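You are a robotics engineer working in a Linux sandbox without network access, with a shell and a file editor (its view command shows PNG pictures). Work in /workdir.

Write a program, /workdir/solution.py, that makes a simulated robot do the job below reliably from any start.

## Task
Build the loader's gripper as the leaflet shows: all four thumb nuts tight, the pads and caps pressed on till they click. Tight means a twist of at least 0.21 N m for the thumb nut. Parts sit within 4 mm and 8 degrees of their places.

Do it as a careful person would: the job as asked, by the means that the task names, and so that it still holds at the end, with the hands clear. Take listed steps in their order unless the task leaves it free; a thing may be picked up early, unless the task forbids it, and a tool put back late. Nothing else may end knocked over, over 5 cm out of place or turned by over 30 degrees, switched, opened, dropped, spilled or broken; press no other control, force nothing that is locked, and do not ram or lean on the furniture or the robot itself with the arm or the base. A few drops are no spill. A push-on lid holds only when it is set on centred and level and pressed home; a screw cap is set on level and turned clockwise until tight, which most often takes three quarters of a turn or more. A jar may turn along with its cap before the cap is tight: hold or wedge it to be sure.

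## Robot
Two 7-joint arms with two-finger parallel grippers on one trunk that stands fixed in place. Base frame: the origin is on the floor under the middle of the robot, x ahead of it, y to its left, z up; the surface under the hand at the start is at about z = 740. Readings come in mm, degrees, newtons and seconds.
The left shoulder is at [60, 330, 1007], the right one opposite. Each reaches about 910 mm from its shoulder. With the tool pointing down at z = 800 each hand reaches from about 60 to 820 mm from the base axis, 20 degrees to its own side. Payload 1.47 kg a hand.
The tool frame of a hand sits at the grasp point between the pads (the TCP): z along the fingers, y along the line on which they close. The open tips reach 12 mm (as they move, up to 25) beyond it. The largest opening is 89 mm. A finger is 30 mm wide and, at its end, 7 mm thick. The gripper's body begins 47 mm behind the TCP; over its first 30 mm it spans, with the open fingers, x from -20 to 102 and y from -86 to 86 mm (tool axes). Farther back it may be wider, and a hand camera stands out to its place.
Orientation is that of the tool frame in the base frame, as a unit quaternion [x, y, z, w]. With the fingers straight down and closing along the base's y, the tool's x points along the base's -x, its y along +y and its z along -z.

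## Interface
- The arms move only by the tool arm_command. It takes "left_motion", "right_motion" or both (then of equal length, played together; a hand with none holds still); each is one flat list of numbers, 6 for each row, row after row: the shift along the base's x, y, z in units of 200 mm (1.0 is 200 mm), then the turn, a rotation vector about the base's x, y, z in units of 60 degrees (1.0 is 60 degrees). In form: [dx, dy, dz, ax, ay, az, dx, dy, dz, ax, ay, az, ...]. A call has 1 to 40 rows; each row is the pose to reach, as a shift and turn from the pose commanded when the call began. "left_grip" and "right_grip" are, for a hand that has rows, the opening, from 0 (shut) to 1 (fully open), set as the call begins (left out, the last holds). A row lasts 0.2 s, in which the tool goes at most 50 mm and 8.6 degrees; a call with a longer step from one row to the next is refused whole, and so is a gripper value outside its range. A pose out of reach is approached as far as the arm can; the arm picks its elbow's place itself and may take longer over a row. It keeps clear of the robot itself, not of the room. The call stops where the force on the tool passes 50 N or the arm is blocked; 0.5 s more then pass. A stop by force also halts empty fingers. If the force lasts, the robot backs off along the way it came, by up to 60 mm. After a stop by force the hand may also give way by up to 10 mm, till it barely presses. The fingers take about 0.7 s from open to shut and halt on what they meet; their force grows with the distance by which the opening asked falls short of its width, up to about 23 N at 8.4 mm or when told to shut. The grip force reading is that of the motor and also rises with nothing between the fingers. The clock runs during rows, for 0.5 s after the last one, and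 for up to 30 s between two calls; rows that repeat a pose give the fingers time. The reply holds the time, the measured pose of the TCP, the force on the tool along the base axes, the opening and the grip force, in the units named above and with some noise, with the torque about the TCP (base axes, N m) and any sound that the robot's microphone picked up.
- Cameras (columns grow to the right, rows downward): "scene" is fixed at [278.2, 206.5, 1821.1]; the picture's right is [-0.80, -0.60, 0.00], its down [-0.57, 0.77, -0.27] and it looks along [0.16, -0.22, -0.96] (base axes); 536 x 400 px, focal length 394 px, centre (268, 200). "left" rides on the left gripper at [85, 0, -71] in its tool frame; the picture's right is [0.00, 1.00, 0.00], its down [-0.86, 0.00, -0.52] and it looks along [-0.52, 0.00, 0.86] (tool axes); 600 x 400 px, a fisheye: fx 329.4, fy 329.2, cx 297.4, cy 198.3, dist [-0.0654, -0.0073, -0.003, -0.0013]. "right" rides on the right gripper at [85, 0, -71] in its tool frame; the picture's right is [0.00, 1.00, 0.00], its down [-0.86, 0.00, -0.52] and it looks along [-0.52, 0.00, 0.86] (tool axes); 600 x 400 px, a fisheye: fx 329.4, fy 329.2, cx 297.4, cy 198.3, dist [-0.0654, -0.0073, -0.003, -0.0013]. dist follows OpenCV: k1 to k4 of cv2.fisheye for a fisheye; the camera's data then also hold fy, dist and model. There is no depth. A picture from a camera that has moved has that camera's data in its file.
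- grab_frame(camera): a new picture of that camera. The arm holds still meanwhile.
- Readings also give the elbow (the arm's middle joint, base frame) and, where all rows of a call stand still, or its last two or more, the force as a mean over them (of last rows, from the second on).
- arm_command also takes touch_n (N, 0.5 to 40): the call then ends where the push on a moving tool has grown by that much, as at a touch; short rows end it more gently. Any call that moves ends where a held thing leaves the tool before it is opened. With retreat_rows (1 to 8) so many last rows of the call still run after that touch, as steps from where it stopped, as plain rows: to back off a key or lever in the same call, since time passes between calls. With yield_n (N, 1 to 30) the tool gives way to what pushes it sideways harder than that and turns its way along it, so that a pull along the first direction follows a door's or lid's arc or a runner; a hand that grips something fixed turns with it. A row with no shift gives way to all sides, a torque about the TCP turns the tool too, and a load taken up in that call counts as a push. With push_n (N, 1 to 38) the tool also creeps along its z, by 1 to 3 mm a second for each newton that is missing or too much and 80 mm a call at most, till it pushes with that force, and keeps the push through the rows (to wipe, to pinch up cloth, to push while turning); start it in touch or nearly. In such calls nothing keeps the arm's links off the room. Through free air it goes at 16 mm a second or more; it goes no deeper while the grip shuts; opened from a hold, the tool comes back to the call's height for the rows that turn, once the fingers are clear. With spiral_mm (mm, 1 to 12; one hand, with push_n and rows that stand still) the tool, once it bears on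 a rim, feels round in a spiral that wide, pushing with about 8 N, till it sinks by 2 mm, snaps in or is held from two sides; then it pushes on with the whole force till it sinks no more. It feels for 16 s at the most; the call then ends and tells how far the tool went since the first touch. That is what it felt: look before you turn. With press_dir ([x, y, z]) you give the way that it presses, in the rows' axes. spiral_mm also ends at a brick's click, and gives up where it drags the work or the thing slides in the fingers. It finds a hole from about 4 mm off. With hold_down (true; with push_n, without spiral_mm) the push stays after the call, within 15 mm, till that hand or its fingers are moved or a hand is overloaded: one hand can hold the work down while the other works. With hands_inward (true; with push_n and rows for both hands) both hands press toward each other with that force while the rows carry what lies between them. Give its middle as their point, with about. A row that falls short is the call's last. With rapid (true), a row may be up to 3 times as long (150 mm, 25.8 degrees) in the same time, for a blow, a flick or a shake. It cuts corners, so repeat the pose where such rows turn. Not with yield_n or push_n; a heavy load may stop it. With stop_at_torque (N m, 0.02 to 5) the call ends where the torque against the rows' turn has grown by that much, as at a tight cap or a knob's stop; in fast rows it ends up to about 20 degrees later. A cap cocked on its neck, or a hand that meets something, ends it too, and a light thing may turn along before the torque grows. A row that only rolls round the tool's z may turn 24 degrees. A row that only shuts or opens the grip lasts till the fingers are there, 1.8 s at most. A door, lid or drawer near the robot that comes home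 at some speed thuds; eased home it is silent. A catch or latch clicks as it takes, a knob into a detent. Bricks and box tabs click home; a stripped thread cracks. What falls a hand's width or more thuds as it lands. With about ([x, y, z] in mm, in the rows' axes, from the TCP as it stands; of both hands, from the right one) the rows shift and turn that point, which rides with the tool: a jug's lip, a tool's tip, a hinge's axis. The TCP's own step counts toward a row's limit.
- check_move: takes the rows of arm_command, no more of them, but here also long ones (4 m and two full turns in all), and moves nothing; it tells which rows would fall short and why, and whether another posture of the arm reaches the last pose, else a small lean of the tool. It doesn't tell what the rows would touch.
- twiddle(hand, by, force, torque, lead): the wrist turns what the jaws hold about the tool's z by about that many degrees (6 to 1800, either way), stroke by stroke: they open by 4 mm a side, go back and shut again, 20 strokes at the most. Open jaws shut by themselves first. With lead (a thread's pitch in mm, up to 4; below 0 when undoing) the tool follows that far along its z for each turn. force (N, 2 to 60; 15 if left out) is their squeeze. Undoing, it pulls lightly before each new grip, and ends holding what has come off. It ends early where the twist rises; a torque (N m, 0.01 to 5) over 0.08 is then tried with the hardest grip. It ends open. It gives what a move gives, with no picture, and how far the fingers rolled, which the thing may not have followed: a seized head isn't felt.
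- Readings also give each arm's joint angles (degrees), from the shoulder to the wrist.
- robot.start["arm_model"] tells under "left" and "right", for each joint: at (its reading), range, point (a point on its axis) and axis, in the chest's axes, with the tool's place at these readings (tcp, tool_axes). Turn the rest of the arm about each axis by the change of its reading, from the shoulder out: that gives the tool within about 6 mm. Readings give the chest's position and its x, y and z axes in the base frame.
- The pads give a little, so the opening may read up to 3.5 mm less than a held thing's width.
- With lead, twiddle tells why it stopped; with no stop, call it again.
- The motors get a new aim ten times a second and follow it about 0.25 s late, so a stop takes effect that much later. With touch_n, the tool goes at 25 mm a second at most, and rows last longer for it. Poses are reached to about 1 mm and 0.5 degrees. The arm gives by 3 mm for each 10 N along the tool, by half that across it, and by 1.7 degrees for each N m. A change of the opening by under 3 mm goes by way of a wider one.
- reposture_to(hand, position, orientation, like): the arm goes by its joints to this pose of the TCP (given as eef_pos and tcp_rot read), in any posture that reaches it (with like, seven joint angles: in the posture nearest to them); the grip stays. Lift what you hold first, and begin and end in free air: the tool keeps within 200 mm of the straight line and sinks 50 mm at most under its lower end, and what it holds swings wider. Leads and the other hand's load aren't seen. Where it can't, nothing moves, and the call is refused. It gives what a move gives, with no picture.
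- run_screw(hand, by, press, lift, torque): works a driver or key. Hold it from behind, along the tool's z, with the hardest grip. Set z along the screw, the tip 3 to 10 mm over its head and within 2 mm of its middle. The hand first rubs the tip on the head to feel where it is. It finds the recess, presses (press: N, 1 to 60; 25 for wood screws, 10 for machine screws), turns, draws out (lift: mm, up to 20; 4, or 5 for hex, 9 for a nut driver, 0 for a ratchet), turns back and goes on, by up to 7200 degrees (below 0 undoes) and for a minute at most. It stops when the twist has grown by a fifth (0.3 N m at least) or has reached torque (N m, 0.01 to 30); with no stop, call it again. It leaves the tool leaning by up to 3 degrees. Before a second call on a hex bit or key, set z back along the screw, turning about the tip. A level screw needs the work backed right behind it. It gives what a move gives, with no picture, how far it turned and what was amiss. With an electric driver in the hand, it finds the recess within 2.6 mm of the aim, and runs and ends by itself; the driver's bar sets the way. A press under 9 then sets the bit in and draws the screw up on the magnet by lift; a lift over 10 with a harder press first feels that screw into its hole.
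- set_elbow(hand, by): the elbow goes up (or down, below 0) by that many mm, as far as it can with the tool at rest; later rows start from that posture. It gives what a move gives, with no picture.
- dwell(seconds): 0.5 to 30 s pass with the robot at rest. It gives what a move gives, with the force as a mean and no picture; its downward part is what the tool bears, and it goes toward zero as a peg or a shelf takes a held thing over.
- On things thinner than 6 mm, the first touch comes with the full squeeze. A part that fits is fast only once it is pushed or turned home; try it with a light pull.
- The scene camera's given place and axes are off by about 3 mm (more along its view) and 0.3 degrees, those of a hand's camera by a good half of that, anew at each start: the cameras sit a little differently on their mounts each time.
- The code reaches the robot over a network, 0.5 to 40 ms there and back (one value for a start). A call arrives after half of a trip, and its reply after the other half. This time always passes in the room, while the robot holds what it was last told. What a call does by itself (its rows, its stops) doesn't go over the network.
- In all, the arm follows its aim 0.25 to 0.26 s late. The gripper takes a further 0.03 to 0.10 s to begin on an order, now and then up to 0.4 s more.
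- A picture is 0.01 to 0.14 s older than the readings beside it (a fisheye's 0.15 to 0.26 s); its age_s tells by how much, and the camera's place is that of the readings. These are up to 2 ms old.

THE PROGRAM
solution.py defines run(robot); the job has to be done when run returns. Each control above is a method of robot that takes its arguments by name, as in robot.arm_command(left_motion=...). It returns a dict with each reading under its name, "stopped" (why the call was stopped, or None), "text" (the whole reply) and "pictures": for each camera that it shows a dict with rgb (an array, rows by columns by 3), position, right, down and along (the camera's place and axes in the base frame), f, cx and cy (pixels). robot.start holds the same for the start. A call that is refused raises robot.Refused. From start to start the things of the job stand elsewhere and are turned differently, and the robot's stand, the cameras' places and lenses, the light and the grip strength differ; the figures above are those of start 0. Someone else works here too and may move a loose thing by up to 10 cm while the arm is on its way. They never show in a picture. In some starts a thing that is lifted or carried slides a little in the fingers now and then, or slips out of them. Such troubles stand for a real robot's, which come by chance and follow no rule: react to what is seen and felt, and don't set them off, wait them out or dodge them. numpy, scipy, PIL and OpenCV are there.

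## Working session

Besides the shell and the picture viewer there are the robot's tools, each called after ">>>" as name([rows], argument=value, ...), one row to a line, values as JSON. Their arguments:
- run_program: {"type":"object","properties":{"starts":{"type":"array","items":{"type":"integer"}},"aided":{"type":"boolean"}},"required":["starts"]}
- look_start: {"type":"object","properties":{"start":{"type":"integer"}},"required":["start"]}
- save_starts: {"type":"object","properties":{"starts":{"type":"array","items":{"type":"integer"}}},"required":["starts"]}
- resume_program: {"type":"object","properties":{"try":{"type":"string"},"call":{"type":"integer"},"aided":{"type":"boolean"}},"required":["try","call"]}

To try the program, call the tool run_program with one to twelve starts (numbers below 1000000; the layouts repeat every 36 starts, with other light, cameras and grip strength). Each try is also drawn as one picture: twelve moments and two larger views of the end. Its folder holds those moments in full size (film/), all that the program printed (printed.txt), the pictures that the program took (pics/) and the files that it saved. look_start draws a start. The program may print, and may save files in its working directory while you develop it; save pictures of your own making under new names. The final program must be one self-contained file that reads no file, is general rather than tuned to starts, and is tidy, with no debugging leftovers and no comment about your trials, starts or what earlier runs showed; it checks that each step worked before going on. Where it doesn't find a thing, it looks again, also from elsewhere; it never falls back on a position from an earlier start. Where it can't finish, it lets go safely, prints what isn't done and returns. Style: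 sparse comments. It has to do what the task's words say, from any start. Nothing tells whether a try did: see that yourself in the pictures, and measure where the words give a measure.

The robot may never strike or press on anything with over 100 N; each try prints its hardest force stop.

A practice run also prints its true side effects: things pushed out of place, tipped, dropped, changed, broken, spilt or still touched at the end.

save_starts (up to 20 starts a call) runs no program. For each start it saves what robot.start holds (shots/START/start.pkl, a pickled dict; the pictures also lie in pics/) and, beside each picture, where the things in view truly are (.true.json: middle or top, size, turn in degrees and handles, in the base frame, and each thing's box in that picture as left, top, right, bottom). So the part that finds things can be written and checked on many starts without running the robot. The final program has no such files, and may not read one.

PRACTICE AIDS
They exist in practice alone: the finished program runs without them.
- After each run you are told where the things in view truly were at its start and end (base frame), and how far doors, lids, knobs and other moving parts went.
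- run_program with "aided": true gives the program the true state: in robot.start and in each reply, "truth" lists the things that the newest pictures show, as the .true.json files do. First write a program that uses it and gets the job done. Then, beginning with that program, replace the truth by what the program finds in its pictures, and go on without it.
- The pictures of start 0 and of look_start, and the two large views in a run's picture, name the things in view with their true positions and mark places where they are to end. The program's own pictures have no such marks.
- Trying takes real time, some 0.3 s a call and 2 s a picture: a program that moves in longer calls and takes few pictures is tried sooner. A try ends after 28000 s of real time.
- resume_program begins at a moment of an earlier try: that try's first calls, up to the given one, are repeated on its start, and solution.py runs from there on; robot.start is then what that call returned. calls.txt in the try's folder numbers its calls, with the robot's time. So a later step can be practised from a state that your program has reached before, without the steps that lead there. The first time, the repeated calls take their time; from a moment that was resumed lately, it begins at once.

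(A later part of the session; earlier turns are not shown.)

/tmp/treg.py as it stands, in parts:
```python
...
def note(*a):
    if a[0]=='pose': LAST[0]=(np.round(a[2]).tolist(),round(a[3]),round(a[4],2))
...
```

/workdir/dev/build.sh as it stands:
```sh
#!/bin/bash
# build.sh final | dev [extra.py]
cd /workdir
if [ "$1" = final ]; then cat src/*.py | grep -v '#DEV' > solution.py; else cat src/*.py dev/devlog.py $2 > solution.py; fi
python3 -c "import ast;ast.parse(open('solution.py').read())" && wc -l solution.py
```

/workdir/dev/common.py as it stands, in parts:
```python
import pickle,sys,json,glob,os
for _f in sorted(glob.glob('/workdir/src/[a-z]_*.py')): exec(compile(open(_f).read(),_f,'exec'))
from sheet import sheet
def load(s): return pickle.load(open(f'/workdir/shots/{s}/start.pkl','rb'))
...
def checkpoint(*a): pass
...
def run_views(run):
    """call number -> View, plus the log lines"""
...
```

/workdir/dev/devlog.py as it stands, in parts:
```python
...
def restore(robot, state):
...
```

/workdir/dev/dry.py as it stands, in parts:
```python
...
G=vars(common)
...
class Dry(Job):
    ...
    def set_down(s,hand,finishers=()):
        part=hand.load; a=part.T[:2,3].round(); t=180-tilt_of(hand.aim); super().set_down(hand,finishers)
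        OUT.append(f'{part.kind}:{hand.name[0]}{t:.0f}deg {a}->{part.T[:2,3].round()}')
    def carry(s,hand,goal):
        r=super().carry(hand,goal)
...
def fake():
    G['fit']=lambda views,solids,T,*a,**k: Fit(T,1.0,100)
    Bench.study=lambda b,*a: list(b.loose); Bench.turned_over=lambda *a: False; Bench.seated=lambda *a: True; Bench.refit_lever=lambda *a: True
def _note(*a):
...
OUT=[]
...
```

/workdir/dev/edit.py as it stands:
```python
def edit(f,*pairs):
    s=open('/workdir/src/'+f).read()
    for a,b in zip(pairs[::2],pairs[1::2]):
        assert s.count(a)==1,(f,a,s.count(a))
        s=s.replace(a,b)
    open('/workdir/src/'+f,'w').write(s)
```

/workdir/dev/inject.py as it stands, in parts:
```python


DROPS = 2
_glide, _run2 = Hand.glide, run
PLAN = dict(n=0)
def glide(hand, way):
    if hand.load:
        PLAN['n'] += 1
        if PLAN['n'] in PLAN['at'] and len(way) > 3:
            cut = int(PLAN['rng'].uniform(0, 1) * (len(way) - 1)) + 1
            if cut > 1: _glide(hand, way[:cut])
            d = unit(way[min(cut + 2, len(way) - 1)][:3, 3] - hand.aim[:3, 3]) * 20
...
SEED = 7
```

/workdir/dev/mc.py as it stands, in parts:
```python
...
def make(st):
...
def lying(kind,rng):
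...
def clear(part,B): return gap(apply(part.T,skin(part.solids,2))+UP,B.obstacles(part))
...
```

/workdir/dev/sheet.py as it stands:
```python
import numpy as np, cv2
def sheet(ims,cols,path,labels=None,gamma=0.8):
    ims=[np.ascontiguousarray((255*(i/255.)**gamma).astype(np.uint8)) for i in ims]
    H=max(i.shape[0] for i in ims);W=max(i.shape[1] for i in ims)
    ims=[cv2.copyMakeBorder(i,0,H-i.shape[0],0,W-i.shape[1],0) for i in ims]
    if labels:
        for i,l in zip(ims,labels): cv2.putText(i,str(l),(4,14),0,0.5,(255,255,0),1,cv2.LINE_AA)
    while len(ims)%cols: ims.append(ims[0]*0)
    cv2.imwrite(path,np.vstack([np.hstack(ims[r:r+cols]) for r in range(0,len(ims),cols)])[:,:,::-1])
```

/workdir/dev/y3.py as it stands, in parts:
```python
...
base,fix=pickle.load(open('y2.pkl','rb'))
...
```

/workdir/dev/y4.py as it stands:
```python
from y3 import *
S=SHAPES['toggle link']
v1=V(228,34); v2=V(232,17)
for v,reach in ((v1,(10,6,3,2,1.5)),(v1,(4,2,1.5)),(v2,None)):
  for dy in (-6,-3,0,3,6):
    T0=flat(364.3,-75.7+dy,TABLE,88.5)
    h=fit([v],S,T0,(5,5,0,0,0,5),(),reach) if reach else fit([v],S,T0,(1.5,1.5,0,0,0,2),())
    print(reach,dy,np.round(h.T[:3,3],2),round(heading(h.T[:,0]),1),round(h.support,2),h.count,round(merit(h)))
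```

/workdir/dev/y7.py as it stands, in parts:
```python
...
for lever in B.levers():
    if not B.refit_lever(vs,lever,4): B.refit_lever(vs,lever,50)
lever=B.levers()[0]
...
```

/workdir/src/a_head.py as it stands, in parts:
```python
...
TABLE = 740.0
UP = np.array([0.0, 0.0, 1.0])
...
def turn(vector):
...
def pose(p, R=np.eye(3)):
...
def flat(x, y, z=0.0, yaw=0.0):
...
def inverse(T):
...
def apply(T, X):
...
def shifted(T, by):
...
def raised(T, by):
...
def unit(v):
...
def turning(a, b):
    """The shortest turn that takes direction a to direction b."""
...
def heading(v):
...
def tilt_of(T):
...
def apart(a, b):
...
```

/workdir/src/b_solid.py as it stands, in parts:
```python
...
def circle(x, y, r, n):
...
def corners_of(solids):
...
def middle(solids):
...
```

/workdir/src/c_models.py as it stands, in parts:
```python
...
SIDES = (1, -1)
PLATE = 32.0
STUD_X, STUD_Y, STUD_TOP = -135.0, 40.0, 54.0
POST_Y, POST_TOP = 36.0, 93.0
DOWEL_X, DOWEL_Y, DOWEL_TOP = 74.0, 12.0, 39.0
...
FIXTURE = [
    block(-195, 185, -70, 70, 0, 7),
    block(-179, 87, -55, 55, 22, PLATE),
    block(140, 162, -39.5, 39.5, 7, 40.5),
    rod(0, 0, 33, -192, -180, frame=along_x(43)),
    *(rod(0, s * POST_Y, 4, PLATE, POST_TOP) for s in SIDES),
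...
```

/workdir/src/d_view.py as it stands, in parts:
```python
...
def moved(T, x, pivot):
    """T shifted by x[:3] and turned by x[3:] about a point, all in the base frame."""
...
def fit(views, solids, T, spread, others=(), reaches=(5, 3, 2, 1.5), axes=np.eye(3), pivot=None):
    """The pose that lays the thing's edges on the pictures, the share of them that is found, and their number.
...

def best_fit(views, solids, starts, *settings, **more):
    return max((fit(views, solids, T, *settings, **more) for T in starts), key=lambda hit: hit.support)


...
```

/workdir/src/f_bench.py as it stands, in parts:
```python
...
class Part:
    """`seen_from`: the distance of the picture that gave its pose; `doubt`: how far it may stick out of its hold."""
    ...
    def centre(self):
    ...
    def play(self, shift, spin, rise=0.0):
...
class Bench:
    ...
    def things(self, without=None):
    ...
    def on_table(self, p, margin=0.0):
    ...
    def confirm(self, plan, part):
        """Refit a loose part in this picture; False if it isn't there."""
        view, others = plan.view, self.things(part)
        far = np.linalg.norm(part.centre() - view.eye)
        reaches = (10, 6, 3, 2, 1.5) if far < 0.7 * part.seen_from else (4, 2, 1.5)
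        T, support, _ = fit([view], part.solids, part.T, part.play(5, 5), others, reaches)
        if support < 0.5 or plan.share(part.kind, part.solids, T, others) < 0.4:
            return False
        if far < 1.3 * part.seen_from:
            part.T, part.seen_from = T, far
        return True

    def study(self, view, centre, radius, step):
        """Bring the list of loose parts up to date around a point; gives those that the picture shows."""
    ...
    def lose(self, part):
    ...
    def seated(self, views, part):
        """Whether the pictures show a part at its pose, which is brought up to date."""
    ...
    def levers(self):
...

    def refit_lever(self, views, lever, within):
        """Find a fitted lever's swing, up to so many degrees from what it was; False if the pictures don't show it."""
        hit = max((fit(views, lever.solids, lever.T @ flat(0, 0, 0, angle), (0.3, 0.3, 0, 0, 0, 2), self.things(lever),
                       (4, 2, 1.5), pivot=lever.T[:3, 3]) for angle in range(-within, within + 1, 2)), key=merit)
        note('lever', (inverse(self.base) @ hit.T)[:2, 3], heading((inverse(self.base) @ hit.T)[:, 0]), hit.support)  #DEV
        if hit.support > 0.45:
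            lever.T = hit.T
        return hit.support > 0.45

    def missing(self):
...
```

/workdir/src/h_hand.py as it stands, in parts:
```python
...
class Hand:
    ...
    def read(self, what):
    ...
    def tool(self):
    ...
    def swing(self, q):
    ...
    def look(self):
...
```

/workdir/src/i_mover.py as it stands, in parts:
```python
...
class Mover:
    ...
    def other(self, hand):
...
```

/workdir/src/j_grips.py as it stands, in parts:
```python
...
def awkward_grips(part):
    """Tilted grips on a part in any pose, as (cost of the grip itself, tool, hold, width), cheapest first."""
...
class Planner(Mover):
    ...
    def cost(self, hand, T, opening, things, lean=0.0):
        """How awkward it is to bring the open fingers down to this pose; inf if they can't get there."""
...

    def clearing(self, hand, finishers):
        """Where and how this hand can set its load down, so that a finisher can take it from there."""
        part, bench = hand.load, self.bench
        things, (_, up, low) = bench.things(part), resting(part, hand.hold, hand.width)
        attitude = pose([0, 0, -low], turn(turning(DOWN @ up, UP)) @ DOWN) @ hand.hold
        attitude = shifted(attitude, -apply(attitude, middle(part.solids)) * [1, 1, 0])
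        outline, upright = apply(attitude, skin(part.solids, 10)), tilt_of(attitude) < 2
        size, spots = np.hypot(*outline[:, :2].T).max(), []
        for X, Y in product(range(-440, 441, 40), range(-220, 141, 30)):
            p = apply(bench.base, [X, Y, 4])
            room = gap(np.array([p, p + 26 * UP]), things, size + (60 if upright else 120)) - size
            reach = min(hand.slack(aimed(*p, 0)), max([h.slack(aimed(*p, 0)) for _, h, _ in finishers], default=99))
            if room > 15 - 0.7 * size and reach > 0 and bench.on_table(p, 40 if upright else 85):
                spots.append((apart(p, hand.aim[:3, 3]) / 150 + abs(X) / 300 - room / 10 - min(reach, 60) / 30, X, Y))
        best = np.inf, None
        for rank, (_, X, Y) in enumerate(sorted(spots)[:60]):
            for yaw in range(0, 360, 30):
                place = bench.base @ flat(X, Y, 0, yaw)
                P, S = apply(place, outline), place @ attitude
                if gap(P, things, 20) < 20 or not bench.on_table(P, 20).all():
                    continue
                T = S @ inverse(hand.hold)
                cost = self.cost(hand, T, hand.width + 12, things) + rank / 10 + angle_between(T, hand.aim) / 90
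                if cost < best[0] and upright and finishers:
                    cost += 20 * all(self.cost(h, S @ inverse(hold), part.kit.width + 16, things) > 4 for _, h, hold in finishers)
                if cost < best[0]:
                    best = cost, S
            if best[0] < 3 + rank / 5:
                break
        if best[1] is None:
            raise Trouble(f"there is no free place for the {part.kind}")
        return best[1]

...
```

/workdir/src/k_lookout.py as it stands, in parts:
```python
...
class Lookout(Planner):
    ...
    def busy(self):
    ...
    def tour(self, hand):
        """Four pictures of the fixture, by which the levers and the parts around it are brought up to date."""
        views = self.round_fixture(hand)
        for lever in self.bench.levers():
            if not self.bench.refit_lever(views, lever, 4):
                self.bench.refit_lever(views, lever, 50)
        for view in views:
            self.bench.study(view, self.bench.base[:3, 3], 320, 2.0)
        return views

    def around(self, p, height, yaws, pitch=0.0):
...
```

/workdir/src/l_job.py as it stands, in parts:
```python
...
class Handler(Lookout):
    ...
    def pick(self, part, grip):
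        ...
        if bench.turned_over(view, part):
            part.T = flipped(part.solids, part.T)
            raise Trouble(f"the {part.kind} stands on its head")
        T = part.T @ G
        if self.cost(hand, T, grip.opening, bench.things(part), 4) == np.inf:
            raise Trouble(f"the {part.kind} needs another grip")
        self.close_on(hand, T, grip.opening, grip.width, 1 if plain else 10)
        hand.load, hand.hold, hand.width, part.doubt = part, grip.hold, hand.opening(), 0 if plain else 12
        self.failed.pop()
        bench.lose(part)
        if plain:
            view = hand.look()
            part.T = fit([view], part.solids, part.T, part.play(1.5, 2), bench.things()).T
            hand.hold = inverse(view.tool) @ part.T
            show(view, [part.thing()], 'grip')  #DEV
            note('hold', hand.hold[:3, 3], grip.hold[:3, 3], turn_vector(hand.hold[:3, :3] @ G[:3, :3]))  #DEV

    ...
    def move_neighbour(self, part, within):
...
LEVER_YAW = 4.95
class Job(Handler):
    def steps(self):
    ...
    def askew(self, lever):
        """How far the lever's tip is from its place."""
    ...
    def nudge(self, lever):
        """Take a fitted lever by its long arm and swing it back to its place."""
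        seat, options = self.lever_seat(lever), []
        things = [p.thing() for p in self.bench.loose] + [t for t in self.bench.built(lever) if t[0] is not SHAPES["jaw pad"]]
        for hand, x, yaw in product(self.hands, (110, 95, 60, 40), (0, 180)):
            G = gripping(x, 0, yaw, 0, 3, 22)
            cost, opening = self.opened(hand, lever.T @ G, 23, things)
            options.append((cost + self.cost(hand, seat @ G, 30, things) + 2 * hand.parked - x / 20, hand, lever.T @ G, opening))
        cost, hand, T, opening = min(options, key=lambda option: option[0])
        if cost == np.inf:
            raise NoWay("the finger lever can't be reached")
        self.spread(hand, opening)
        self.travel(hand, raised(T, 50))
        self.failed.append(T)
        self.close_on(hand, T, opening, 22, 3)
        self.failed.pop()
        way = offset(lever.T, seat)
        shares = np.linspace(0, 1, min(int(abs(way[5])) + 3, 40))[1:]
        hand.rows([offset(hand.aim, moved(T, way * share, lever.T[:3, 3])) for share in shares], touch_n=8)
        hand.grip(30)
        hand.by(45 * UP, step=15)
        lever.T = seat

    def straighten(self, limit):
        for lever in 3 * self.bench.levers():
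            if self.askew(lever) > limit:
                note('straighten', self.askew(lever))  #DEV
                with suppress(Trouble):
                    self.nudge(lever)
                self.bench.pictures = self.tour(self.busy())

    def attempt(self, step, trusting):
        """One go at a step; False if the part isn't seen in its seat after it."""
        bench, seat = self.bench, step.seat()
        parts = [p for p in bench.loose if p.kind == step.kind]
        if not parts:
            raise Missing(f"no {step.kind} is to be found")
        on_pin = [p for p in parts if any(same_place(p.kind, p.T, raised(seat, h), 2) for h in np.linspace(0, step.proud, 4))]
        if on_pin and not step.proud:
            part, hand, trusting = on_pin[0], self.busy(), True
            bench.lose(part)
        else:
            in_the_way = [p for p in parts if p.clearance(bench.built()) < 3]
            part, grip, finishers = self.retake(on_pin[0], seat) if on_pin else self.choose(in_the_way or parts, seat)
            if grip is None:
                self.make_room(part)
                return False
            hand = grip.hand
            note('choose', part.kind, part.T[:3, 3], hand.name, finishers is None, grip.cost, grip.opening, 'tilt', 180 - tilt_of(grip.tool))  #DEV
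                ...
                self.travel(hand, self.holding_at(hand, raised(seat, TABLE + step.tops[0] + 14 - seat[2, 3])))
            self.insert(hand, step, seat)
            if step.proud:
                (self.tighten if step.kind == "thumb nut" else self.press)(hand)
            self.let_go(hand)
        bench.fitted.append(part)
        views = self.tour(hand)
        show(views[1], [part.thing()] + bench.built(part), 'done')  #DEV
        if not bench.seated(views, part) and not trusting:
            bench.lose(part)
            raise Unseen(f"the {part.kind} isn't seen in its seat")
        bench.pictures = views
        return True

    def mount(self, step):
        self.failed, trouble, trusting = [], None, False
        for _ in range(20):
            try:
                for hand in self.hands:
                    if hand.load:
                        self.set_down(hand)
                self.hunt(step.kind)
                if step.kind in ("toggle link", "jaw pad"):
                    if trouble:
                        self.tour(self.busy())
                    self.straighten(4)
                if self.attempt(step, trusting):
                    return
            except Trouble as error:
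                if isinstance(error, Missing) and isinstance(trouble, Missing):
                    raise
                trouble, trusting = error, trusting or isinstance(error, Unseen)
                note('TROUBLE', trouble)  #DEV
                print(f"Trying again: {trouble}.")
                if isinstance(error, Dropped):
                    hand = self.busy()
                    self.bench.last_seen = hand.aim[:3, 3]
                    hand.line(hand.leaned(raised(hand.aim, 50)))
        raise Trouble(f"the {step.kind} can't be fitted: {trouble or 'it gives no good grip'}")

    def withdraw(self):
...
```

```bash
cd /workdir/dev; cat > y8.py <<'E'
from common import *
import collections
S=collections.defaultdict(list)
for run in sys.argv[1:]:
    V,lines=run_views(run); base=None
    for i,l in enumerate(lines):
        if l.startswith('base'):
            m=re.match(r'base (\[.*\]) (\S+)',l); base=flat(*ast.literal_eval(m[1]),float(m[2]))
        m=re.match(r'\s+#(\d+) look',l)
        if m: n=int(m[1])
        m=re.match(r'pre ([a-z ]+) (\[.*?\]) (\[.*?\]) (\S+)',l)
        if m: kind=m[1]; T=flat(*ast.literal_eval(m[2]),float(m[4])); npre=n
        if l.startswith('hold') and abs(T[2,3]-TABLE)<0.1:
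            part=Part(kind,T); v=V[n]; th=[(FIXTURE,base)]
            one=fit([v],part.solids,T,part.play(1.5,2),th)
            x=unit(v.tool[:3,0]*[1,1,0])
            many=max([one]+[fit([v],part.solids,shifted(T,x*k),part.play(1.5,2),th) for k in (-6,-3,3,6)],key=merit)
            p=V[npre]; a=fit([p],part.solids,T,part.play(5,5),th,(4,2,1.5))
            b=max([a]+[fit([p],part.solids,shifted(T,[*xy,0]),part.play(5,5),th,(10,6,3,2,1.5)) for xy in circle(0,0,6,6)],key=merit)
            S[kind].append((one.support,a.support))
            d1,d2=apart(one.T[:3,3],many.T[:3,3]),apart(a.T[:3,3],b.T[:3,3])
            if d1>0.7 or d2>0.7 or one.support<0.4: print(run,n,kind,f'hand {one.support:.2f}->{many.support:.2f} {d1:.1f}mm | pre {a.support:.2f}->{b.support:.2f} {d2:.1f}mm',flush=True)
            V.pop(n); V.pop(npre)
for k,v in S.items(): print(k,len(v),'hand',np.percentile(np.array(v)[:,0],[0,10,50]).round(2),'pre',np.percentile(np.array(v)[:,1],[0,10,50]).round(2))
E
export OMP_NUM_THREADS=1; (python3 y8.py $(ls ../runs | grep ^023) > /tmp/a.txt 2>&1 &  python3 y8.py $(ls ../runs | grep -E "^029") > /tmp/b.txt 2>&1; wait); cat /tmp/a.txt /tmp/b.txt
```

```text
Traceback (most recent call last):
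  File "/workdir/dev/y8.py", line 5, in <module>
    V,lines=run_views(run); base=None
            ~~~~~~~~~^^^^^
  File "/workdir/dev/common.py", line 56, in run_views
    out[int(m[1])]=(pics[k],m[2],w[m[2][0]]); k+=1
                    ~~~~^^^
IndexError: list index out of range
029_start9006 235 finger lever hand 0.36->0.36 0.0mm | pre 0.92->0.92 0.0mm
029_start9008 305 finger lever hand 0.61->0.62 2.8mm | pre 0.78->0.80 0.7mm
029_start9019 203 flanged bush hand 0.12->0.00 6.1mm | pre 0.77->0.77 0.0mm
029_start9028 269 finger lever hand 0.30->0.30 0.0mm | pre 0.92->0.93 0.0mm
slide rail 13 hand [0.67 0.73 0.81] pre [0.87 0.88 0.94]
air cylinder 11 hand [0.59 0.62 0.66] pre [0.69 0.69 0.72]
thumb nut 61 hand [0.61 0.74 0.81] pre [0.72 0.76 0.81]
flanged bush 29 hand [0.12 0.51 0.59] pre [0.6  0.68 0.76]
finger lever 24 hand [0.3  0.66 0.87] pre [0.78 0.87 0.93]
toggle link 27 hand [0.72 0.75 0.87] pre [0.9  0.94 0.98]
spacer sleeve 28 hand [0.45 0.71 0.79] pre [0.49 0.69 0.76]
cover plate 12 hand [0.55 0.6  0.85] pre [0.68 0.69 0.81]
port cap 17 hand [0.54 0.71 0.81] pre [0.72 0.75 0.85]
jaw pad 18 hand [0.67 0.7  0.81] pre [0.61 0.67 0.77]
```

```bash
cd /workdir; for f in runs/02[0-9]*/log.txt; do awk -v f=$f '/^SEAT toggle/{s=s" "$4; if($4<1.2){ if (n>0) print f, s; s=""; n=0} else n++} /spiral_mm/{ if (n>0) s=s" SPIRAL"}' $f; done
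```

```text
runs/020_start17/log.txt  15.69 15.79 SPIRAL 0.1
runs/020_start4/log.txt  15.47 -0.03
runs/021_start24/log.txt  2.73 15.24 14.34 SPIRAL 0.04
runs/021_start28/log.txt  15.41 0.11
runs/021_start29/log.txt  14.99 0.55
runs/027_start7049/log.txt  6.16 2.33 SPIRAL 1.62 SPIRAL 1.33 SPIRAL 1.33 SPIRAL 1.23 SPIRAL 0.93
runs/029_start9028/log.txt  14.29 0.2
runs/029_start9050/log.txt  14.71 0.31
```

```bash
cd /workdir; grep -B14 -A1 -m2 "^SEAT toggle link 15.[67]" runs/020_start17/log.txt | cut -c1-330 | tail -12; grep -A8 "^SEAT toggle link 15.79" runs/020_start17/log.txt | cut -c1-420; echo; grep -A12 "^SEAT toggle link 6.16" runs/027_start7049/log.txt | cut -c1-300; cd dev; export OMP_NUM_THREADS=1; for r in $(ls ../runs | grep -E "^02[37]" | grep -v 023_start1119); do python3 y8.py $r 2>/dev/null | grep "|"; done
```

```text
  #251 look right [330.75, -57.97, 766.2]
hold [-0.73, 0.08, 26.2] [0.0, 0.0, 27.1] [0.08, -0.34, 0.17] 0.92
  #252 t=854.1 r arm_ {'right_motion': ([0.0, 0.0, 21.3, 0.0, 0.0, 0.0], 2)} -> [330.2, -58.2, 788.6] F [0.3, 0.6, -1.0] M [0.01, 0.0, 0.01] w 18.0 j3/7 [2.3, 72.4]  {'head pan, tilt': [-8.4, 56.2]}
  #253 t=856.5 r repo {} -> [330.2, -58.2, 788.3] F [0.0, 0.1, -0.6] M [-0.01, 0.01, 0.01] w 18.0 j3/7 [8.0, -18.2]  {'head pan, tilt': [-8.4, 56.2]}
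  #254 t=858.8 r arm_ {'right_motion': ([169.6, 33.3, 63.2, 0.4, -0.1, -11.5], 8)} -> [501.4, -24.7, 851.8] F [-0.2, -0.4, -0.5] M [0.04, 0.0, 0.0] w 18.0 j3/7 [-0.9, -18.9]  {'head pan, tilt': [-8.4, 56.2]}
  #255 t=862.0 r arm_ {'touch_n': 8, 'right_motion': ([0.0, 0.0, -37.4, -0.0, 0.0, 0.0], 24)} -> [500.4, -24.7, 835.9] F [-1.0, -0.9, -0.4] M [-0.03, 0.03, -0.01] w 18.0 j3/7 [-0.8, -18.9] stopped in row 13 (right hand): TOUCH; the commanded pose now lies on the row's line, as far along as the tool got {'head pan, tilt': [-8.4, 
SEAT toggle link 15.69
  #256 look right [500.97, -24.13, 835.9]
slide [-0.05, 0.02, -0.08] 0.93
  #257 t=864.6 r arm_ {'touch_n': 8, 'right_motion': ([0.0, 0.3, -21.7, -0.0, 0.0, 0.0], 16)} -> [500.6, -24.7, 836.0] F [-0.9, -0.5, 0.8] M [0.03, 0.03, 0.02] w 18.0 j3/7 [-0.7, -18.9] stopped in row 6 (right hand): TOUCH; the commanded pose now lies on the row's line, as far along as the tool got {'head pan, tilt': [-8.4, 56.2
SEAT toggle link 15.79
  #258 t=867.5 r arm_ {'push_n': 12, 'spiral_mm': 3, 'right_motion': ([0.0, 0.0, 0.0, 0.0, 0.0, 0.0], 3)} -> [499.6, -24.8, 820.3] F [0.1, 0.8, 0.9] M [-0.01, -0.02, 0.0] w 18.0 j3/7 [-0.5, -18.9] stopped in row 3 (right hand): it sank and bears again, or is held from two sides; the commanded pose is now the measured one {'the r
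SEAT toggle link 15.79
  #258 t=867.5 r arm_ {'push_n': 12, 'spiral_mm': 3, 'right_motion': ([0.0, 0.0, 0.0, 0.0, 0.0, 0.0], 3)} -> [499.6, -24.8, 820.3] F [0.1, 0.8, 0.9] M [-0.01, -0.02, 0.0] w 18.0 j3/7 [-0.5, -18.9] stopped in row 3 (right hand): it sank and bears again, or is held from two sides; the commanded pose is now the measured one {'the right tool went since the first touch': [-0.9, -0.2, -15.4], 'head pan, tilt': [-8.4, 56.2]
  #259 t=869.1 r arm_ {'touch_n': 8, 'right_motion': ([0.0, -0.0, -6.1, -0.0, 0.0, 0.0], 6)} -> [499.7, -24.7, 820.3] F [-0.2, -0.7, 0.4] M [-0.01, 0.01, 0.05] w 18.0 j3/7 [-0.5, -18.9] stopped in row 5 (right hand): TOUCH; the commanded pose now lies on the row's line, as far along as the tool got {'head pan, tilt': [-8.4, 56.2]}
SEAT toggle link 0.1
  #260 t=870.0 r arm_ {'right_grip': 0.29, 'right_motion': ([0.0, 0.0, 0.0, 0.0, 0.0, 0.0], 1)} -> [499.7, -24.8, 820.2] F [0.1, 0.6, 0.1] M [0.0, -0.02, -0.01] w 26.1 j3/7 [-0.5, -18.9]  {'head pan, tilt': [-8.4, 56.2]}
  #261 t=871.1 r arm_ {'right_motion': ([-0.0, 0.0, 40.0, 0.0, 0.0, 0.0], 3)} -> [499.4, -25.2, 860.6] F [0.7, -0.5, -0.9] M [-0.02, -0.02, 0.01] w 26.1 j3/7 [-0.3, -18.8]  {'head pan, tilt': [-8.4, 56.2]}
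  #262 t=872.5 r arm_ {'right_grip': 1.0, 'right_motion': ([0.0, 0.0, 0.0, 0.0, 0.0, 0.0], 1)} -> [499.5, -25.1, 860.5] F [0.1, -0.1, 1.1] M [0.0, -0.04, 0.0] w 88.8 j3/7 [-0.3, -18.8]  {'head pan, tilt': [-8.4, 56.2]}
  #263 t=875.6 r repo {} -> [487.3, -31.1, 904.8] F [-0.5, 0.0, -0.7] M [0.0, 0.0, 0.02] w 88.8 j3/7 [3.6, -108.7]  {'head pan, tilt': [-8.4, 56.2]}
  #264 look right [486.54, -30.18, 904.39]

SEAT toggle link 6.16
  #361 look right [602.0, -23.43, 825.04]
slide [-0.02, -0.02, -3.73] 0.67
  #362 t=1188.2 r arm_ {'touch_n': 8, 'right_motion': ([-0.5, 0.1, -8.4, -0.0, 0.0, -0.0], 8)} -> [601.2, -23.8, 825.3] F [-0.1, -0.4, 0.1] M [-0.03, -0.02, 0.01] w 17.8 j3/7 [6.1, -22.4] stopped in row 7 (right hand): TOUCH; the commanded pose now lies on the row's line, as far along as the tool go
SEAT toggle link 2.33
  #363 t=1200.7 r arm_ {'push_n': 12, 'spiral_mm': 3, 'right_motion': ([0.0, 0.0, 0.0, 0.0, 0.0, 0.0], 3)} -> [600.5, -22.4, 824.2] F [-1.0, -0.5, 1.6] M [0.03, 0.03, 0.01] w 17.8 j3/7 [6.0, -21.9] stopped in row 3 (right hand): it sank and bears again, or is held from two sides; the commanded pose 
  #364 t=1202.4 r arm_ {'touch_n': 8, 'right_motion': ([-0.0, -0.8, -7.2, 1.5, -0.1, -0.4], 7)} -> [601.3, -23.9, 824.6] F [-0.2, -0.1, 1.2] M [-0.04, 0.05, 0.01] w 17.8 j3/7 [6.6, -22.6] stopped in row 6 (right hand): TOUCH; the commanded pose now lies on the row's line, as far along as the tool go
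SEAT toggle link 1.62
  #365 t=1219.5 r arm_ {'push_n': 12, 'spiral_mm': 3, 'right_motion': ([0.0, 0.0, 0.0, 0.0, 0.0, 0.0], 3)} -> [599.7, -24.2, 824.1] F [5.5, 5.2, 6.3] M [-0.07, -0.03, -0.06] w 17.8 j3/7 [6.2, -19.7]  {'the right tool went since the first touch': [-1.6, -0.4, -0.6]}
  #366 t=1220.6 r arm_ {'touch_n': 8, 'right_motion': ([0.8, 1.0, -7.1, 1.1, -0.5, 2.4], 7)} -> [599.3, -24.0, 824.3] F [-0.3, -0.7, 0.9] M [-0.03, 0.04, -0.04] w 17.8 j3/7 [6.7, -21.7] stopped in row 3 (right hand): TOUCH; the commanded pose now lies on the row's line, as far along as the tool got 
SEAT toggle link 1.33
  #367 t=1237.7 r arm_ {'push_n': 12, 'spiral_mm': 3, 'right_motion': ([0.0, 0.0, 0.0, 0.0, 0.0, 0.0], 3)} -> [601.6, -23.8, 823.7] F [1.0, 1.6, 4.5] M [-0.05, 0.03, 0.02] w 17.8 j3/7 [7.2, -22.1]  {'the right tool went since the first touch': [1.7, -0.2, -0.1]}
  #368 t=1239.2 r arm_ {'touch_n': 8, 'right_motion': ([-1.1, 0.6, -6.7, 0.8, -0.6, -0.0], 6)} -> [600.7, -23.4, 824.3] F [-0.9, -0.1, 0.9] M [-0.07, 0.0, -0.01] w 17.8 j3/7 [7.5, -23.0] stopped in row 5 (right hand): TOUCH; the commanded pose now lies on the row's line, as far along as the tool got
```

```bash
cd /workdir/dev; cat > /tmp/ed.py <<'E'
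from edit import edit
edit('d_view.py','''def best_fit(''','''def fit_about(enough, views, solids, T, *settings):
    """Like `fit`; with less than `enough` of the edges found, a clearly better match is sought a few mm around."""
    hit = fit(views, solids, T, *settings)
    shifts = np.vstack([circle(0, 0, 3.5, 6), circle(0, 0, 7, 12)]) if hit.support < enough else ()
    others = (fit(views, solids, shifted(T, np.r_[shift, 0]), *settings) for shift in shifts)
    return max([hit] + [other for other in others if other.support > max(hit.support + 0.2, 0.6)], key=merit)


def best_fit(''')
edit('f_bench.py','''T, support, _ = fit([view], part.solids, part.T, part.play(5, 5), others, reaches)''',
'''T, support, _ = fit_about(0.7 * (far < 230), [view], part.solids, part.T, part.play(5, 5), others, reaches)''',
'''    def refit_lever(self, views, lever, within):
        """Find a fitted lever's swing, up to so many degrees from what it was; False if the pictures don't show it."""
        hit = max((fit(views, lever.solids, lever.T @ flat(0, 0, 0, angle), (0.3, 0.3, 0, 0, 0, 2), self.things(lever),
                       (4, 2, 1.5), pivot=lever.T[:3, 3]) for angle in range(-within, within + 1, 2)), key=merit)
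''','''    def refit_lever(self, views, lever, within, rises=(0,)):
        """Find a fitted lever's swing, up to so many degrees from what it was; False if the pictures don't show it."""
        starts = [flat(*lever.T[:2, 3], TABLE + 42 + rise / 5, heading(lever.T[:, 0]) + angle) @ pose([0, 0, 0], turn([0, -rise, 0]))
                  for angle, rise in product(range(-within, within + 1, 2), rises)]
        hit = max((fit(views, lever.solids, T, (0.3, 0.3, 0, 0, 0, 2), self.things(lever), (4, 2, 1.5), pivot=T[:3, 3])
                   for T in starts), key=merit)
''',
"heading((inverse(self.base) @ hit.T)[:, 0]), hit.support)  #DEV\n        if hit.support > 0.45:","heading((inverse(self.base) @ hit.T)[:, 0]), hit.support, round(tilt_of(hit.T)))  #DEV\n        if hit.support > 0.45:")
edit('k_lookout.py','self.bench.refit_lever(views, lever, 50)','self.bench.refit_lever(views, lever, 50, (0, 5, 7, 9, 12))')
edit('j_grips.py','''        size, spots = np.hypot(*outline[:, :2].T).max(), []
''','''        size, spots = np.hypot(*outline[:, :2].T).max(), []
        sequels = [(h, inverse(hold), part.kit.width) for _, h, hold in finishers] if upright else self.righting(part, attitude)
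''','''                if cost < best[0] and upright and finishers:
                    cost += 20 * all(self.cost(h, S @ inverse(hold), part.kit.width + 16, things) > 4 for _, h, hold in finishers)
''','''                if cost < best[0] and sequels:
                    cost += 20 * all(self.cost(h, S @ G, min(width + 16, 88), things) > 4 for h, G, width in sequels)
''','''    def clearing(self, hand, finishers):
        """Where and how this hand can set its load down, so that a finisher can take it from there."""
''','''    def righting(self, part, attitude):
        """Hands, tool poses in the part's frame and widths of the best grips on it, if it will stay lying in this attitude."""
        tilt, steady = tilt_of(attitude), part.kit.steady
        if tilt <= steady or (part.kit.reversible and 180 - tilt <= steady):
            return []
        grips = awkward_grips(Part(part.kind, attitude))
        return [(hand, inverse(attitude) @ T, width) for cost, T, _, width in grips[:12] for hand in self.hands]

    def clearing(self, hand, finishers):
        """Where and how this hand can set its load down, so that it can well be taken from there again."""
''')
edit('l_job.py','''        self.failed.pop()
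        bench.lose(part)
        if plain:
            view = hand.look()
            part.T = fit([view], part.solids, part.T, part.play(1.5, 2), bench.things()).T
''','''        bench.lose(part)
        if plain:
            self.failed.pop()
            view = hand.look()
            part.T = fit_about(0.5, [view], part.solids, part.T, part.play(1.5, 2), bench.things()).T
''','''        shares = np.linspace(0, 1, min(int(abs(way[5])) + 3, 40))[1:]
''','''        # A lever that lies on the other one comes down only at the end of its swing.
        shares = np.linspace(0, 1, min(int(np.linalg.norm(way[3:])) + 3, 40))[1:, None] ** [1, 1, 6, 6, 6, 1]
''','''        for lever in 3 * self.bench.levers():
''','''        for lever in 3 * sorted(self.bench.levers(), key=self.askew, reverse=True):
''','''    def attempt(self, step, trusting):
        """One go at a step; False if the part isn't seen in its seat after it."""
''','''    def attempt(self, step, doubted):
        """One go at a step; False if it only prepared the next. `doubted`: the pictures have denied the step before."""
''','''            part, hand, trusting = on_pin[0], self.busy(), True
''','''            part, hand, doubted = on_pin[0], self.busy(), True
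''','''        if not bench.seated(views, part) and not trusting:
''','''        if not bench.seated(views, part) and not (on_pin and doubted):
''','''self.failed, trouble, trusting = [], None, False''','''self.failed, trouble, doubted = [], None, False''',
'''                        self.tour(self.busy())
                    self.straighten(4)
                if self.attempt(step, trusting):
''','''                        self.tour(self.busy())
                    if any(self.askew(lever) > 4 and self.move_neighbour(lever, 10) for lever in self.bench.levers()):
                        continue
                    self.straighten(4)
                if self.attempt(step, doubted):
''','''trouble, trusting = error, trusting or isinstance(error, Unseen)''','''trouble, doubted = error, doubted or isinstance(error, Unseen)''')
E
cp /tmp/ed.py ed33.py; python3 ed33.py && sed -i 's/B.refit_lever(vs,lever,50)/B.refit_lever(vs,lever,50,(0,5,7,9,12))/; /^hs=/,$d' y7.py && time OMP_NUM_THREADS=1 python3 y7.py; cat >> y4.py <<'E'
T0=flat(364.3,-75.7,TABLE,88.5)
h=fit_about(0.7,[v1],S,T0,(5,5,0,0,0,5),(),(10,6,3,2,1.5)); print('pre',h.T[:3,3],h.support, np.linalg.norm(T0[:3,3]-v1.eye))
for y in (-78.2,-75.7,-88):
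  h=fit_about(0.5,[v2],S,flat(364.3,y,TABLE,88.5),(1.5,1.5,0,0,0,2),()); print('hand',h.T[:3,3],h.support)
E
OMP_NUM_THREADS=1 python3 y4.py | tail -4; grep -n "^def tilt_of" -A3 ../src/a_head.py;  grep -n "^def flat" -A3 ../src/a_head.py
```

```text
lever [-0.02, 36.42] -1.14 0.21 0
lever [1.35, 36.35] -41.43 0.54 7
lever [0.96, -35.05] 0.2 0.83 0
pre [364.36493155 -82.01614316 740.        ] 0.9920634627342224 174.2046967006037
hand [363.92187821 -81.94901637 740.        ] 0.8100395202636719
hand [363.95175739 -81.97337155 740.        ] 0.8411083221435547
hand [363.95502884 -81.94527977 740.        ] 0.8306486010551453
85:def tilt_of(T):
86-    return float(np.degrees(np.arccos(np.clip(T[2, 2], -1, 1))))
87-
88-
33:def flat(x, y, z=0.0, yaw=0.0):
34-    return pose([x, y, z], turn([0, 0, yaw]))
35-
36-
real	0m21.115s
user	0m20.512s
sys	0m0.068s
```

>>> save_starts(starts=[11244])

```text
shots/11244: start.pkl, pics/000_scene.true.json, pics/000_right.true.json, pics/000_left.true.json
```

```bash
cd /workdir/dev; cat > /tmp/ed.py <<'E'
from edit import edit
edit('f_bench.py','''        starts = [flat(*lever.T[:2, 3], TABLE + 42 + rise / 5, heading(lever.T[:, 0]) + angle) @ pose([0, 0, 0], turn([0, -rise, 0]))
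                  for angle, rise in product(range(-within, within + 1, 2), rises)]
        hit = max((fit(views, lever.solids, T, (0.3, 0.3, 0, 0, 0, 2), self.things(lever), (4, 2, 1.5), pivot=T[:3, 3])
                   for T in starts), key=merit)
''','''        hits = []
        for angle, rise in product(range(-within, within + 1, 2), rises):
            T = flat(*lever.T[:2, 3], TABLE + 42 + rise / 5, heading(lever.T[:, 0]) + angle) @ pose([0, 0, 0], turn([0, -rise, 0]))
            spread = (0.3, 0.3, rise / 5, rise / 3, rise / 3, 2)
            hits.append(fit(views, lever.solids, T, spread, self.things(lever), (4, 2, 1.5), pivot=T[:3, 3]))
        hit = max(hits, key=merit)
''','''        """Find a fitted lever's swing, up to so many degrees from what it was; False if the pictures don't show it."""''',
'''        """Find a fitted lever's swing, up to so many degrees from what it was, with its tip tilted up by about one of `rises`."""''')
edit('k_lookout.py','''            if not self.bench.refit_lever(views, lever, 4):
                self.bench.refit_lever(views, lever, 50, (0, 5, 7, 9, 12))
''','''            for within, rises in ((4, [0]), (50, [0]), (50, [6, 9, 12])):
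                if self.bench.refit_lever(views, lever, within, rises):
                    break
''')
edit('l_job.py','self.askew(lever) > 4 and self.move_neighbour','self.askew(lever) > 15 and self.move_neighbour')
s=open('dry.py').read()
s=s.replace('''        OUT.append(f'{part.kind}:{hand.name[0]}{t:.0f}deg {a}->{part.T[:2,3].round()}')
''','''        S=s.S; tl=tilt_of(S); k=part.kit; stays=tl>k.steady and not(k.reversible and 180-tl<=k.steady)
        if stays:
            c=apply(S,middle(part.solids)); z=S[:3,2]; want=-UP if tl>180-k.steady else unit(z*[1,1,0])
            S=moved(S,np.r_[0,0,0,turning(z,want)],c); part.T=raised(S,TABLE-apply(S,corners_of(part.solids))[:,2].min())
        OUT.append(f'{part.kind}:{hand.name[0]}{t:.0f}deg {a}->{part.T[:2,3].round()}'+f' LYING{len(OUT)}'*bool(stays))
    def clearing(s,*a): s.S=super().clearing(*a); return s.S
''').replace("    Bench.study=","    G['fit_about']=lambda e,*a: G['fit'](*a)\n    Bench.study=")
open('dry.py','w').write(s)
s=open('common.py').read()
s=s.replace("glob.glob('/workdir/src/[a-z]_*.py')","glob.glob(os.environ.get('SRC','/workdir/src')+'/[a-z]_*.py')")
open('common.py','w').write(s)
E
cp /tmp/ed.py ed33b.py; python3 ed33b.py; sed -i 's/(0,5,7,9,12)/(6,9,12)/' y7.py; cat > mcl.py <<'E'
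from mc import *
for seed in map(int,sys.argv[1:]):
    rng=np.random.default_rng(seed); k=rng.integers(36); n=rng.choice([2,4,10,14,14,15,17,0,8,12])
    J,B,R=make(pickle.load(open(f'/tmp/steps{k}.pkl','rb'))[n]); step=J.steps()[n]; J.rng=rng; OUT.clear(); t0=tm.process_time()
    parts=[p for p in B.loose if p.kind==step.kind]; part=parts[0]
    for _ in range(50):
        L=lying(part.kind,rng)
        if tilt_of(L)>30: break
    for _ in range(999):
        part.T=shifted(L,[rng.uniform(620,780),rng.choice(SIDES)*rng.uniform(150,480),0])
        if clear(part,B)>15 and B.on_table(apply(part.T,corners_of(part.solids)),10).all(): break
    choose=J.choose; J.choose=lambda parts,seat: choose([part],seat)
    tag=f'{seed} L{k} n{n} {part.kind} {part.centre().round()[:2]} tilt{tilt_of(part.T):.0f}'
    try: J.mount(step); tag='ok '+tag
    except Trouble as e: tag='FAIL '+tag; OUT.append(str(e))
    except Exception: tag='CRASH '+tag; OUT.append(traceback.format_exc()[-500:])
    print(tag,f'{tm.process_time()-t0:.0f}s lying x{sum("LYING" in o for o in OUT)}',[o for o in OUT if 'LYING' in o or 'TROUBLE' in o or 'Error' in o][:3] if any('LYING' in o for o in OUT) or tag[0]!='o' else '',flush=True)
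E
export OMP_NUM_THREADS=1; python3 y7.py; (SRC=/workdir/old/src_032 timeout 420 python3 mcl.py $(seq 1 40) > /tmp/a.txt 2>&1 & timeout 420 python3 mcl.py $(seq 1 40) > /tmp/b.txt 2>&1; wait); echo OLD $(wc -l < /tmp/a.txt); grep -v "^ok.* x0" /tmp/a.txt | cut -c1-90; echo NEW $(wc -l < /tmp/b.txt); grep -v "^ok.* x0" /tmp/b.txt | cut -c1-260
```

```text
lever [-0.02, 36.42] -1.14 0.21 0
lever [0.83, 35.57] -41.6 0.84 9
lever [0.96, -35.05] 0.2 0.83 0
OLD 40
ok 1 L17 n15 port cap [772. 290.] tilt180 8s lying x1 ['port cap:l0deg [772. 290.]->[598. 
ok 11 L4 n4 flanged bush [625. 199.] tilt107 5s lying x1 ['flanged bush:l0deg [620. 208.]-
ok 15 L33 n17 jaw pad [ 627. -339.] tilt180 5s lying x1 ['jaw pad:r0deg [ 627. -339.]->[ 6
ok 16 L19 n15 port cap [676. 355.] tilt180 6s lying x1 ['port cap:l0deg [676. 355.]->[574.
FAIL 19 L21 n14 thumb nut [670. 408.] tilt180 31s lying x20 ['thumb nut:l15deg [670. 408.]
FAIL 24 L13 n14 thumb nut [701. 336.] tilt90 26s lying x20 ['thumb nut:l0deg [686. 345.]->
ok 25 L18 n4 flanged bush [651. 410.] tilt180 6s lying x1 ['flanged bush:l0deg [651. 410.]
ok 32 L31 n4 flanged bush [ 672. -377.] tilt180 6s lying x1 ['flanged bush:r0deg [ 672. -3
FAIL 33 L31 n14 thumb nut [714. 400.] tilt90 29s lying x20 ['thumb nut:l0deg [704. 414.]->
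FAIL 35 L3 n14 thumb nut [620. 450.] tilt180 29s lying x20 ['thumb nut:l0deg [620. 450.]->
ok 38 L8 n14 thumb nut [769. 426.] tilt74 4s lying x1 ['thumb nut:l8deg [756. 415.]->[600.
NEW 40
ok 1 L17 n15 port cap [772. 290.] tilt180 8s lying x1 ['port cap:l0deg [772. 290.]->[598. 275.] LYING1']
ok 11 L4 n4 flanged bush [625. 199.] tilt107 5s lying x1 ['flanged bush:l0deg [620. 208.]->[629. 255.] LYING1']
ok 15 L33 n17 jaw pad [ 627. -339.] tilt180 6s lying x1 ['jaw pad:r0deg [ 627. -339.]->[ 636. -340.] LYING1']
ok 16 L19 n15 port cap [676. 355.] tilt180 7s lying x1 ['port cap:l0deg [676. 355.]->[574. 391.] LYING1']
ok 19 L21 n14 thumb nut [670. 408.] tilt180 9s lying x1 ['thumb nut:l15deg [670. 408.]->[531. 276.] LYING2']
ok 24 L13 n14 thumb nut [701. 336.] tilt90 5s lying x1 ['thumb nut:l0deg [686. 345.]->[656. 300.] LYING1']
ok 25 L18 n4 flanged bush [651. 410.] tilt180 6s lying x1 ['flanged bush:l0deg [651. 410.]->[541. -15.] LYING1']
ok 32 L31 n4 flanged bush [ 672. -377.] tilt180 6s lying x1 ['flanged bush:r0deg [ 672. -377.]->[ 587. -458.] LYING1']
ok 33 L31 n14 thumb nut [714. 400.] tilt90 4s lying x1 ['thumb nut:l0deg [704. 414.]->[714. 433.] LYING1']
ok 35 L3 n14 thumb nut [620. 450.] tilt180 9s lying x2 ['thumb nut:l0deg [620. 450.]->[597. 409.] LYING1', 'thumb nut:l0deg [597. 409.]->[590. 416.] LYING3']
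ok 38 L8 n14 thumb nut [769. 426.] tilt74 5s lying x1 ['thumb nut:l8deg [756. 415.]->[600. 465.] LYING1']
```

```bash
cd /workdir/dev; export OMP_NUM_THREADS=1; cat > y9.py <<'E'
from y3 import *
import base64
d0=load(11244)
class R: start=d0
J=Job(R()); st=pickle.load(open('layouts/12.pkl','rb'))
B=J.bench=Bench.__new__(Bench); B.base=base; B.leaflet=st['leaflet']; B.loose=[]; B.misleading=[]; B.last_seen=None; B.pictures=[]
B.fitted=[Part('slide rail',base@flat(DOWEL_X,0,PLATE,90)),Part('air cylinder',base@flat(STUD_X,0,PLATE))]+[Part('thumb nut',base@flat(STUD_X,s*STUD_Y,44)) for s in SIDES]+[Part('flanged bush',base@flat(0,s*POST_Y,PLATE)) for s in SIDES]+[Part('finger lever',base@flat(0,s*POST_Y,42,-s*LEVER_YAW)) for s in SIDES]
for h in J.hands: h.fix=fix[h.name]
J.hands[0].parked=True
for n in (204,206,208,210,248,250,252,254): B.study(V(n),base[:3,3],320,2.0)
print([(p.kind,p.T[:2,3].round().tolist()) for p in B.loose],B.missing())
f=lambda p:{k:v for k,v in vars(p).items() if k not in('solids','kit')}
state=dict(base=base,leaflet=B.leaflet,loose=[f(p) for p in B.loose],fitted=[f(p) for p in B.fitted],pictures=[],last_seen=apply(base,[-50,26,54]),
  hands=[{k:v for k,v in vars(h).items() if k not in('robot','readings')} for h in J.hands],readings={k:v for k,v in J.readings.items() if k not in('pictures','truth')},n=254,tag='x')
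open('/tmp/extra.py','w').write('''
open('/workdir/dev/inject.py').close()
import base64
STATE = pickle.loads(base64.b64decode('%s'))
def run(robot):
    job = restore(robot, STATE)
    job.readings.update(robot.dwell(seconds=0.5))
    for h in job.hands: h.aim = h.tool()
    try:
        job.bench.pictures = job.tour(job.busy())
        for step in job.steps()[8:10]:
            checkpoint(job, step.kind); job.mount(step)
        job.withdraw()
    except Exception:
        import traceback; note(traceback.format_exc()); raise
'''%base64.b64encode(pickle.dumps(state)).decode())
E
python3 y9.py; cd ..; dev/build.sh dev /tmp/extra.py; cat dev/digest.sh; cd dev; (timeout 900 python3 mcl.py $(seq 41 160) > /tmp/a.txt 2>&1 &) ; echo started
```

```text
[('spacer sleeve', [323.0, -170.0]), ('thumb nut', [634.0, -132.0]), ('toggle link', [314.0, 44.0]), ('spacer sleeve', [708.0, -366.0]), ('thumb nut', [766.0, -310.0])] ['cover plate', 'jaw pad', 'port cap', 'toggle link']
2289 solution.py
#!/bin/bash
for d in /workdir/runs/$1*; do echo "--- ${d##*/} $(grep -h '^END' $d/log.txt)"; python3 - $d/log.txt <<'PY'
import sys,re
out=[]
for l in open(sys.argv[1]):
    w=l.split()
    if not w: continue
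    if w[0]=='==': step=' '.join(w[1:4]); continue
    if w[0]=='INJECT': out.append(f'\n  [{step}] INJ '+re.sub(r'\.\d+','',l[7:].strip()))
    elif w[0]=='TROUBLE': out.append('!'+l[8:48].strip().replace('the ',''))
    elif w[0]=='hunt': out.append('h')
    elif w[0]=='suspect': out.append('s')
    elif w[0]=='pose': m=re.search(r'\[(.*?)\] (\S+) (\S+) (\d+)',l); out.append('pose(%s t%.0f %s)'%(re.sub(r'\.\d+|,','',m[1]),float(m[2]),m[3]))
    elif w[0] in('shove','straighten','REFUSED','gone'): out.append(w[0]+(w[1] if w[0]=='straighten' else ''))
    elif w[0]=='clearing' : out.append('set'+str(round(float(w[4]))))
    elif w[0]=='slide': out.append('slide'+w[3])
print(' '.join(out))
PY
done
started
```

>>> resume_program(try="032_start11244", call=254)

```text
start 11244: the program ran to its end; ended at 1025 s after 122 calls; force stops 0; side effects: none; picture: runs/034_start11244/film.png
truly, at the start (base frame, mm): air cylinder middle [353.0, 325.0, 761.0], turned -138.0 degrees; slide rail middle [410.0, 10.0, 745.0], turned -23.0 degrees; flanged bush middle [400.0, 116.0, 751.0], turned 180.0 degrees; finger lever middle [353.0, 71.0, 755.0], turned -90.0 degrees; toggle link middle [314.0, 45.0, 746.0], turned 92.0 degrees; spacer sleeve middle [324.0, -170.0, 749.0], turned -11.0 degrees; flanged bush middle [631.0, 137.0, 751.0], turned -36.0 degrees; finger lever middle [396.0, -200.0, 755.0], turned -90.0 degrees; toggle link middle [440.0, -225.0, 746.0], turned 102.0 degrees; spacer sleeve middle [708.0, -366.0, 749.0], turned 153.0 degrees; cover plate middle [550.0, -421.0, 745.0], turned -74.0 degrees; jaw pad middle [329.0, -463.0, 751.0], turned 47.0 degrees; port cap middle [636.0, 234.0, 753.0], turned 124.0 degrees; jaw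 pad middle [450.0, -376.0, 751.0], turned 49.0 degrees; port cap middle [507.0, 308.0, 753.0], turned 1.0 degrees; thumb nut middle [518.0, -518.0, 758.0], turned -157.0 degrees
truly, at the end (base frame, mm): air cylinder middle [525.0, 39.0, 793.0], turned -90.0 degrees; slide rail middle [525.0, -149.0, 777.0], turned -90.0 degrees; flanged bush middle [489.0, -75.0, 783.0], turned -123.0 degrees; finger lever middle [555.0, -134.0, 797.0], turned -95.0 degrees; toggle link middle [499.0, -24.0, 800.0], turned -127.0 degrees; spacer sleeve middle [324.0, -170.0, 749.0], turned -11.0 degrees; flanged bush middle [560.0, -75.0, 783.0], turned -57.0 degrees; finger lever middle [493.0, -133.0, 797.0], turned -85.0 degrees; toggle link middle [550.0, -24.0, 800.0], turned 126.0 degrees; spacer sleeve middle [708.0, -366.0, 749.0], turned 153.0 degrees; cover plate middle [550.0, -421.0, 745.0], turned -74.0 degrees; jaw pad middle [329.0, -463.0, 751.0], turned 47.0 degrees; port cap middle [636.0, 234.0, 753.0], turned 124.0 degrees; jaw pad middle [450.0, -376.0, 751.0], turned 49.0 degrees; port cap middle [507.0, 308.0, 753.0], turned 1.0 degrees; thumb nut middle [565.0, 60.0, 802.0], turned 94.0 degrees
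```

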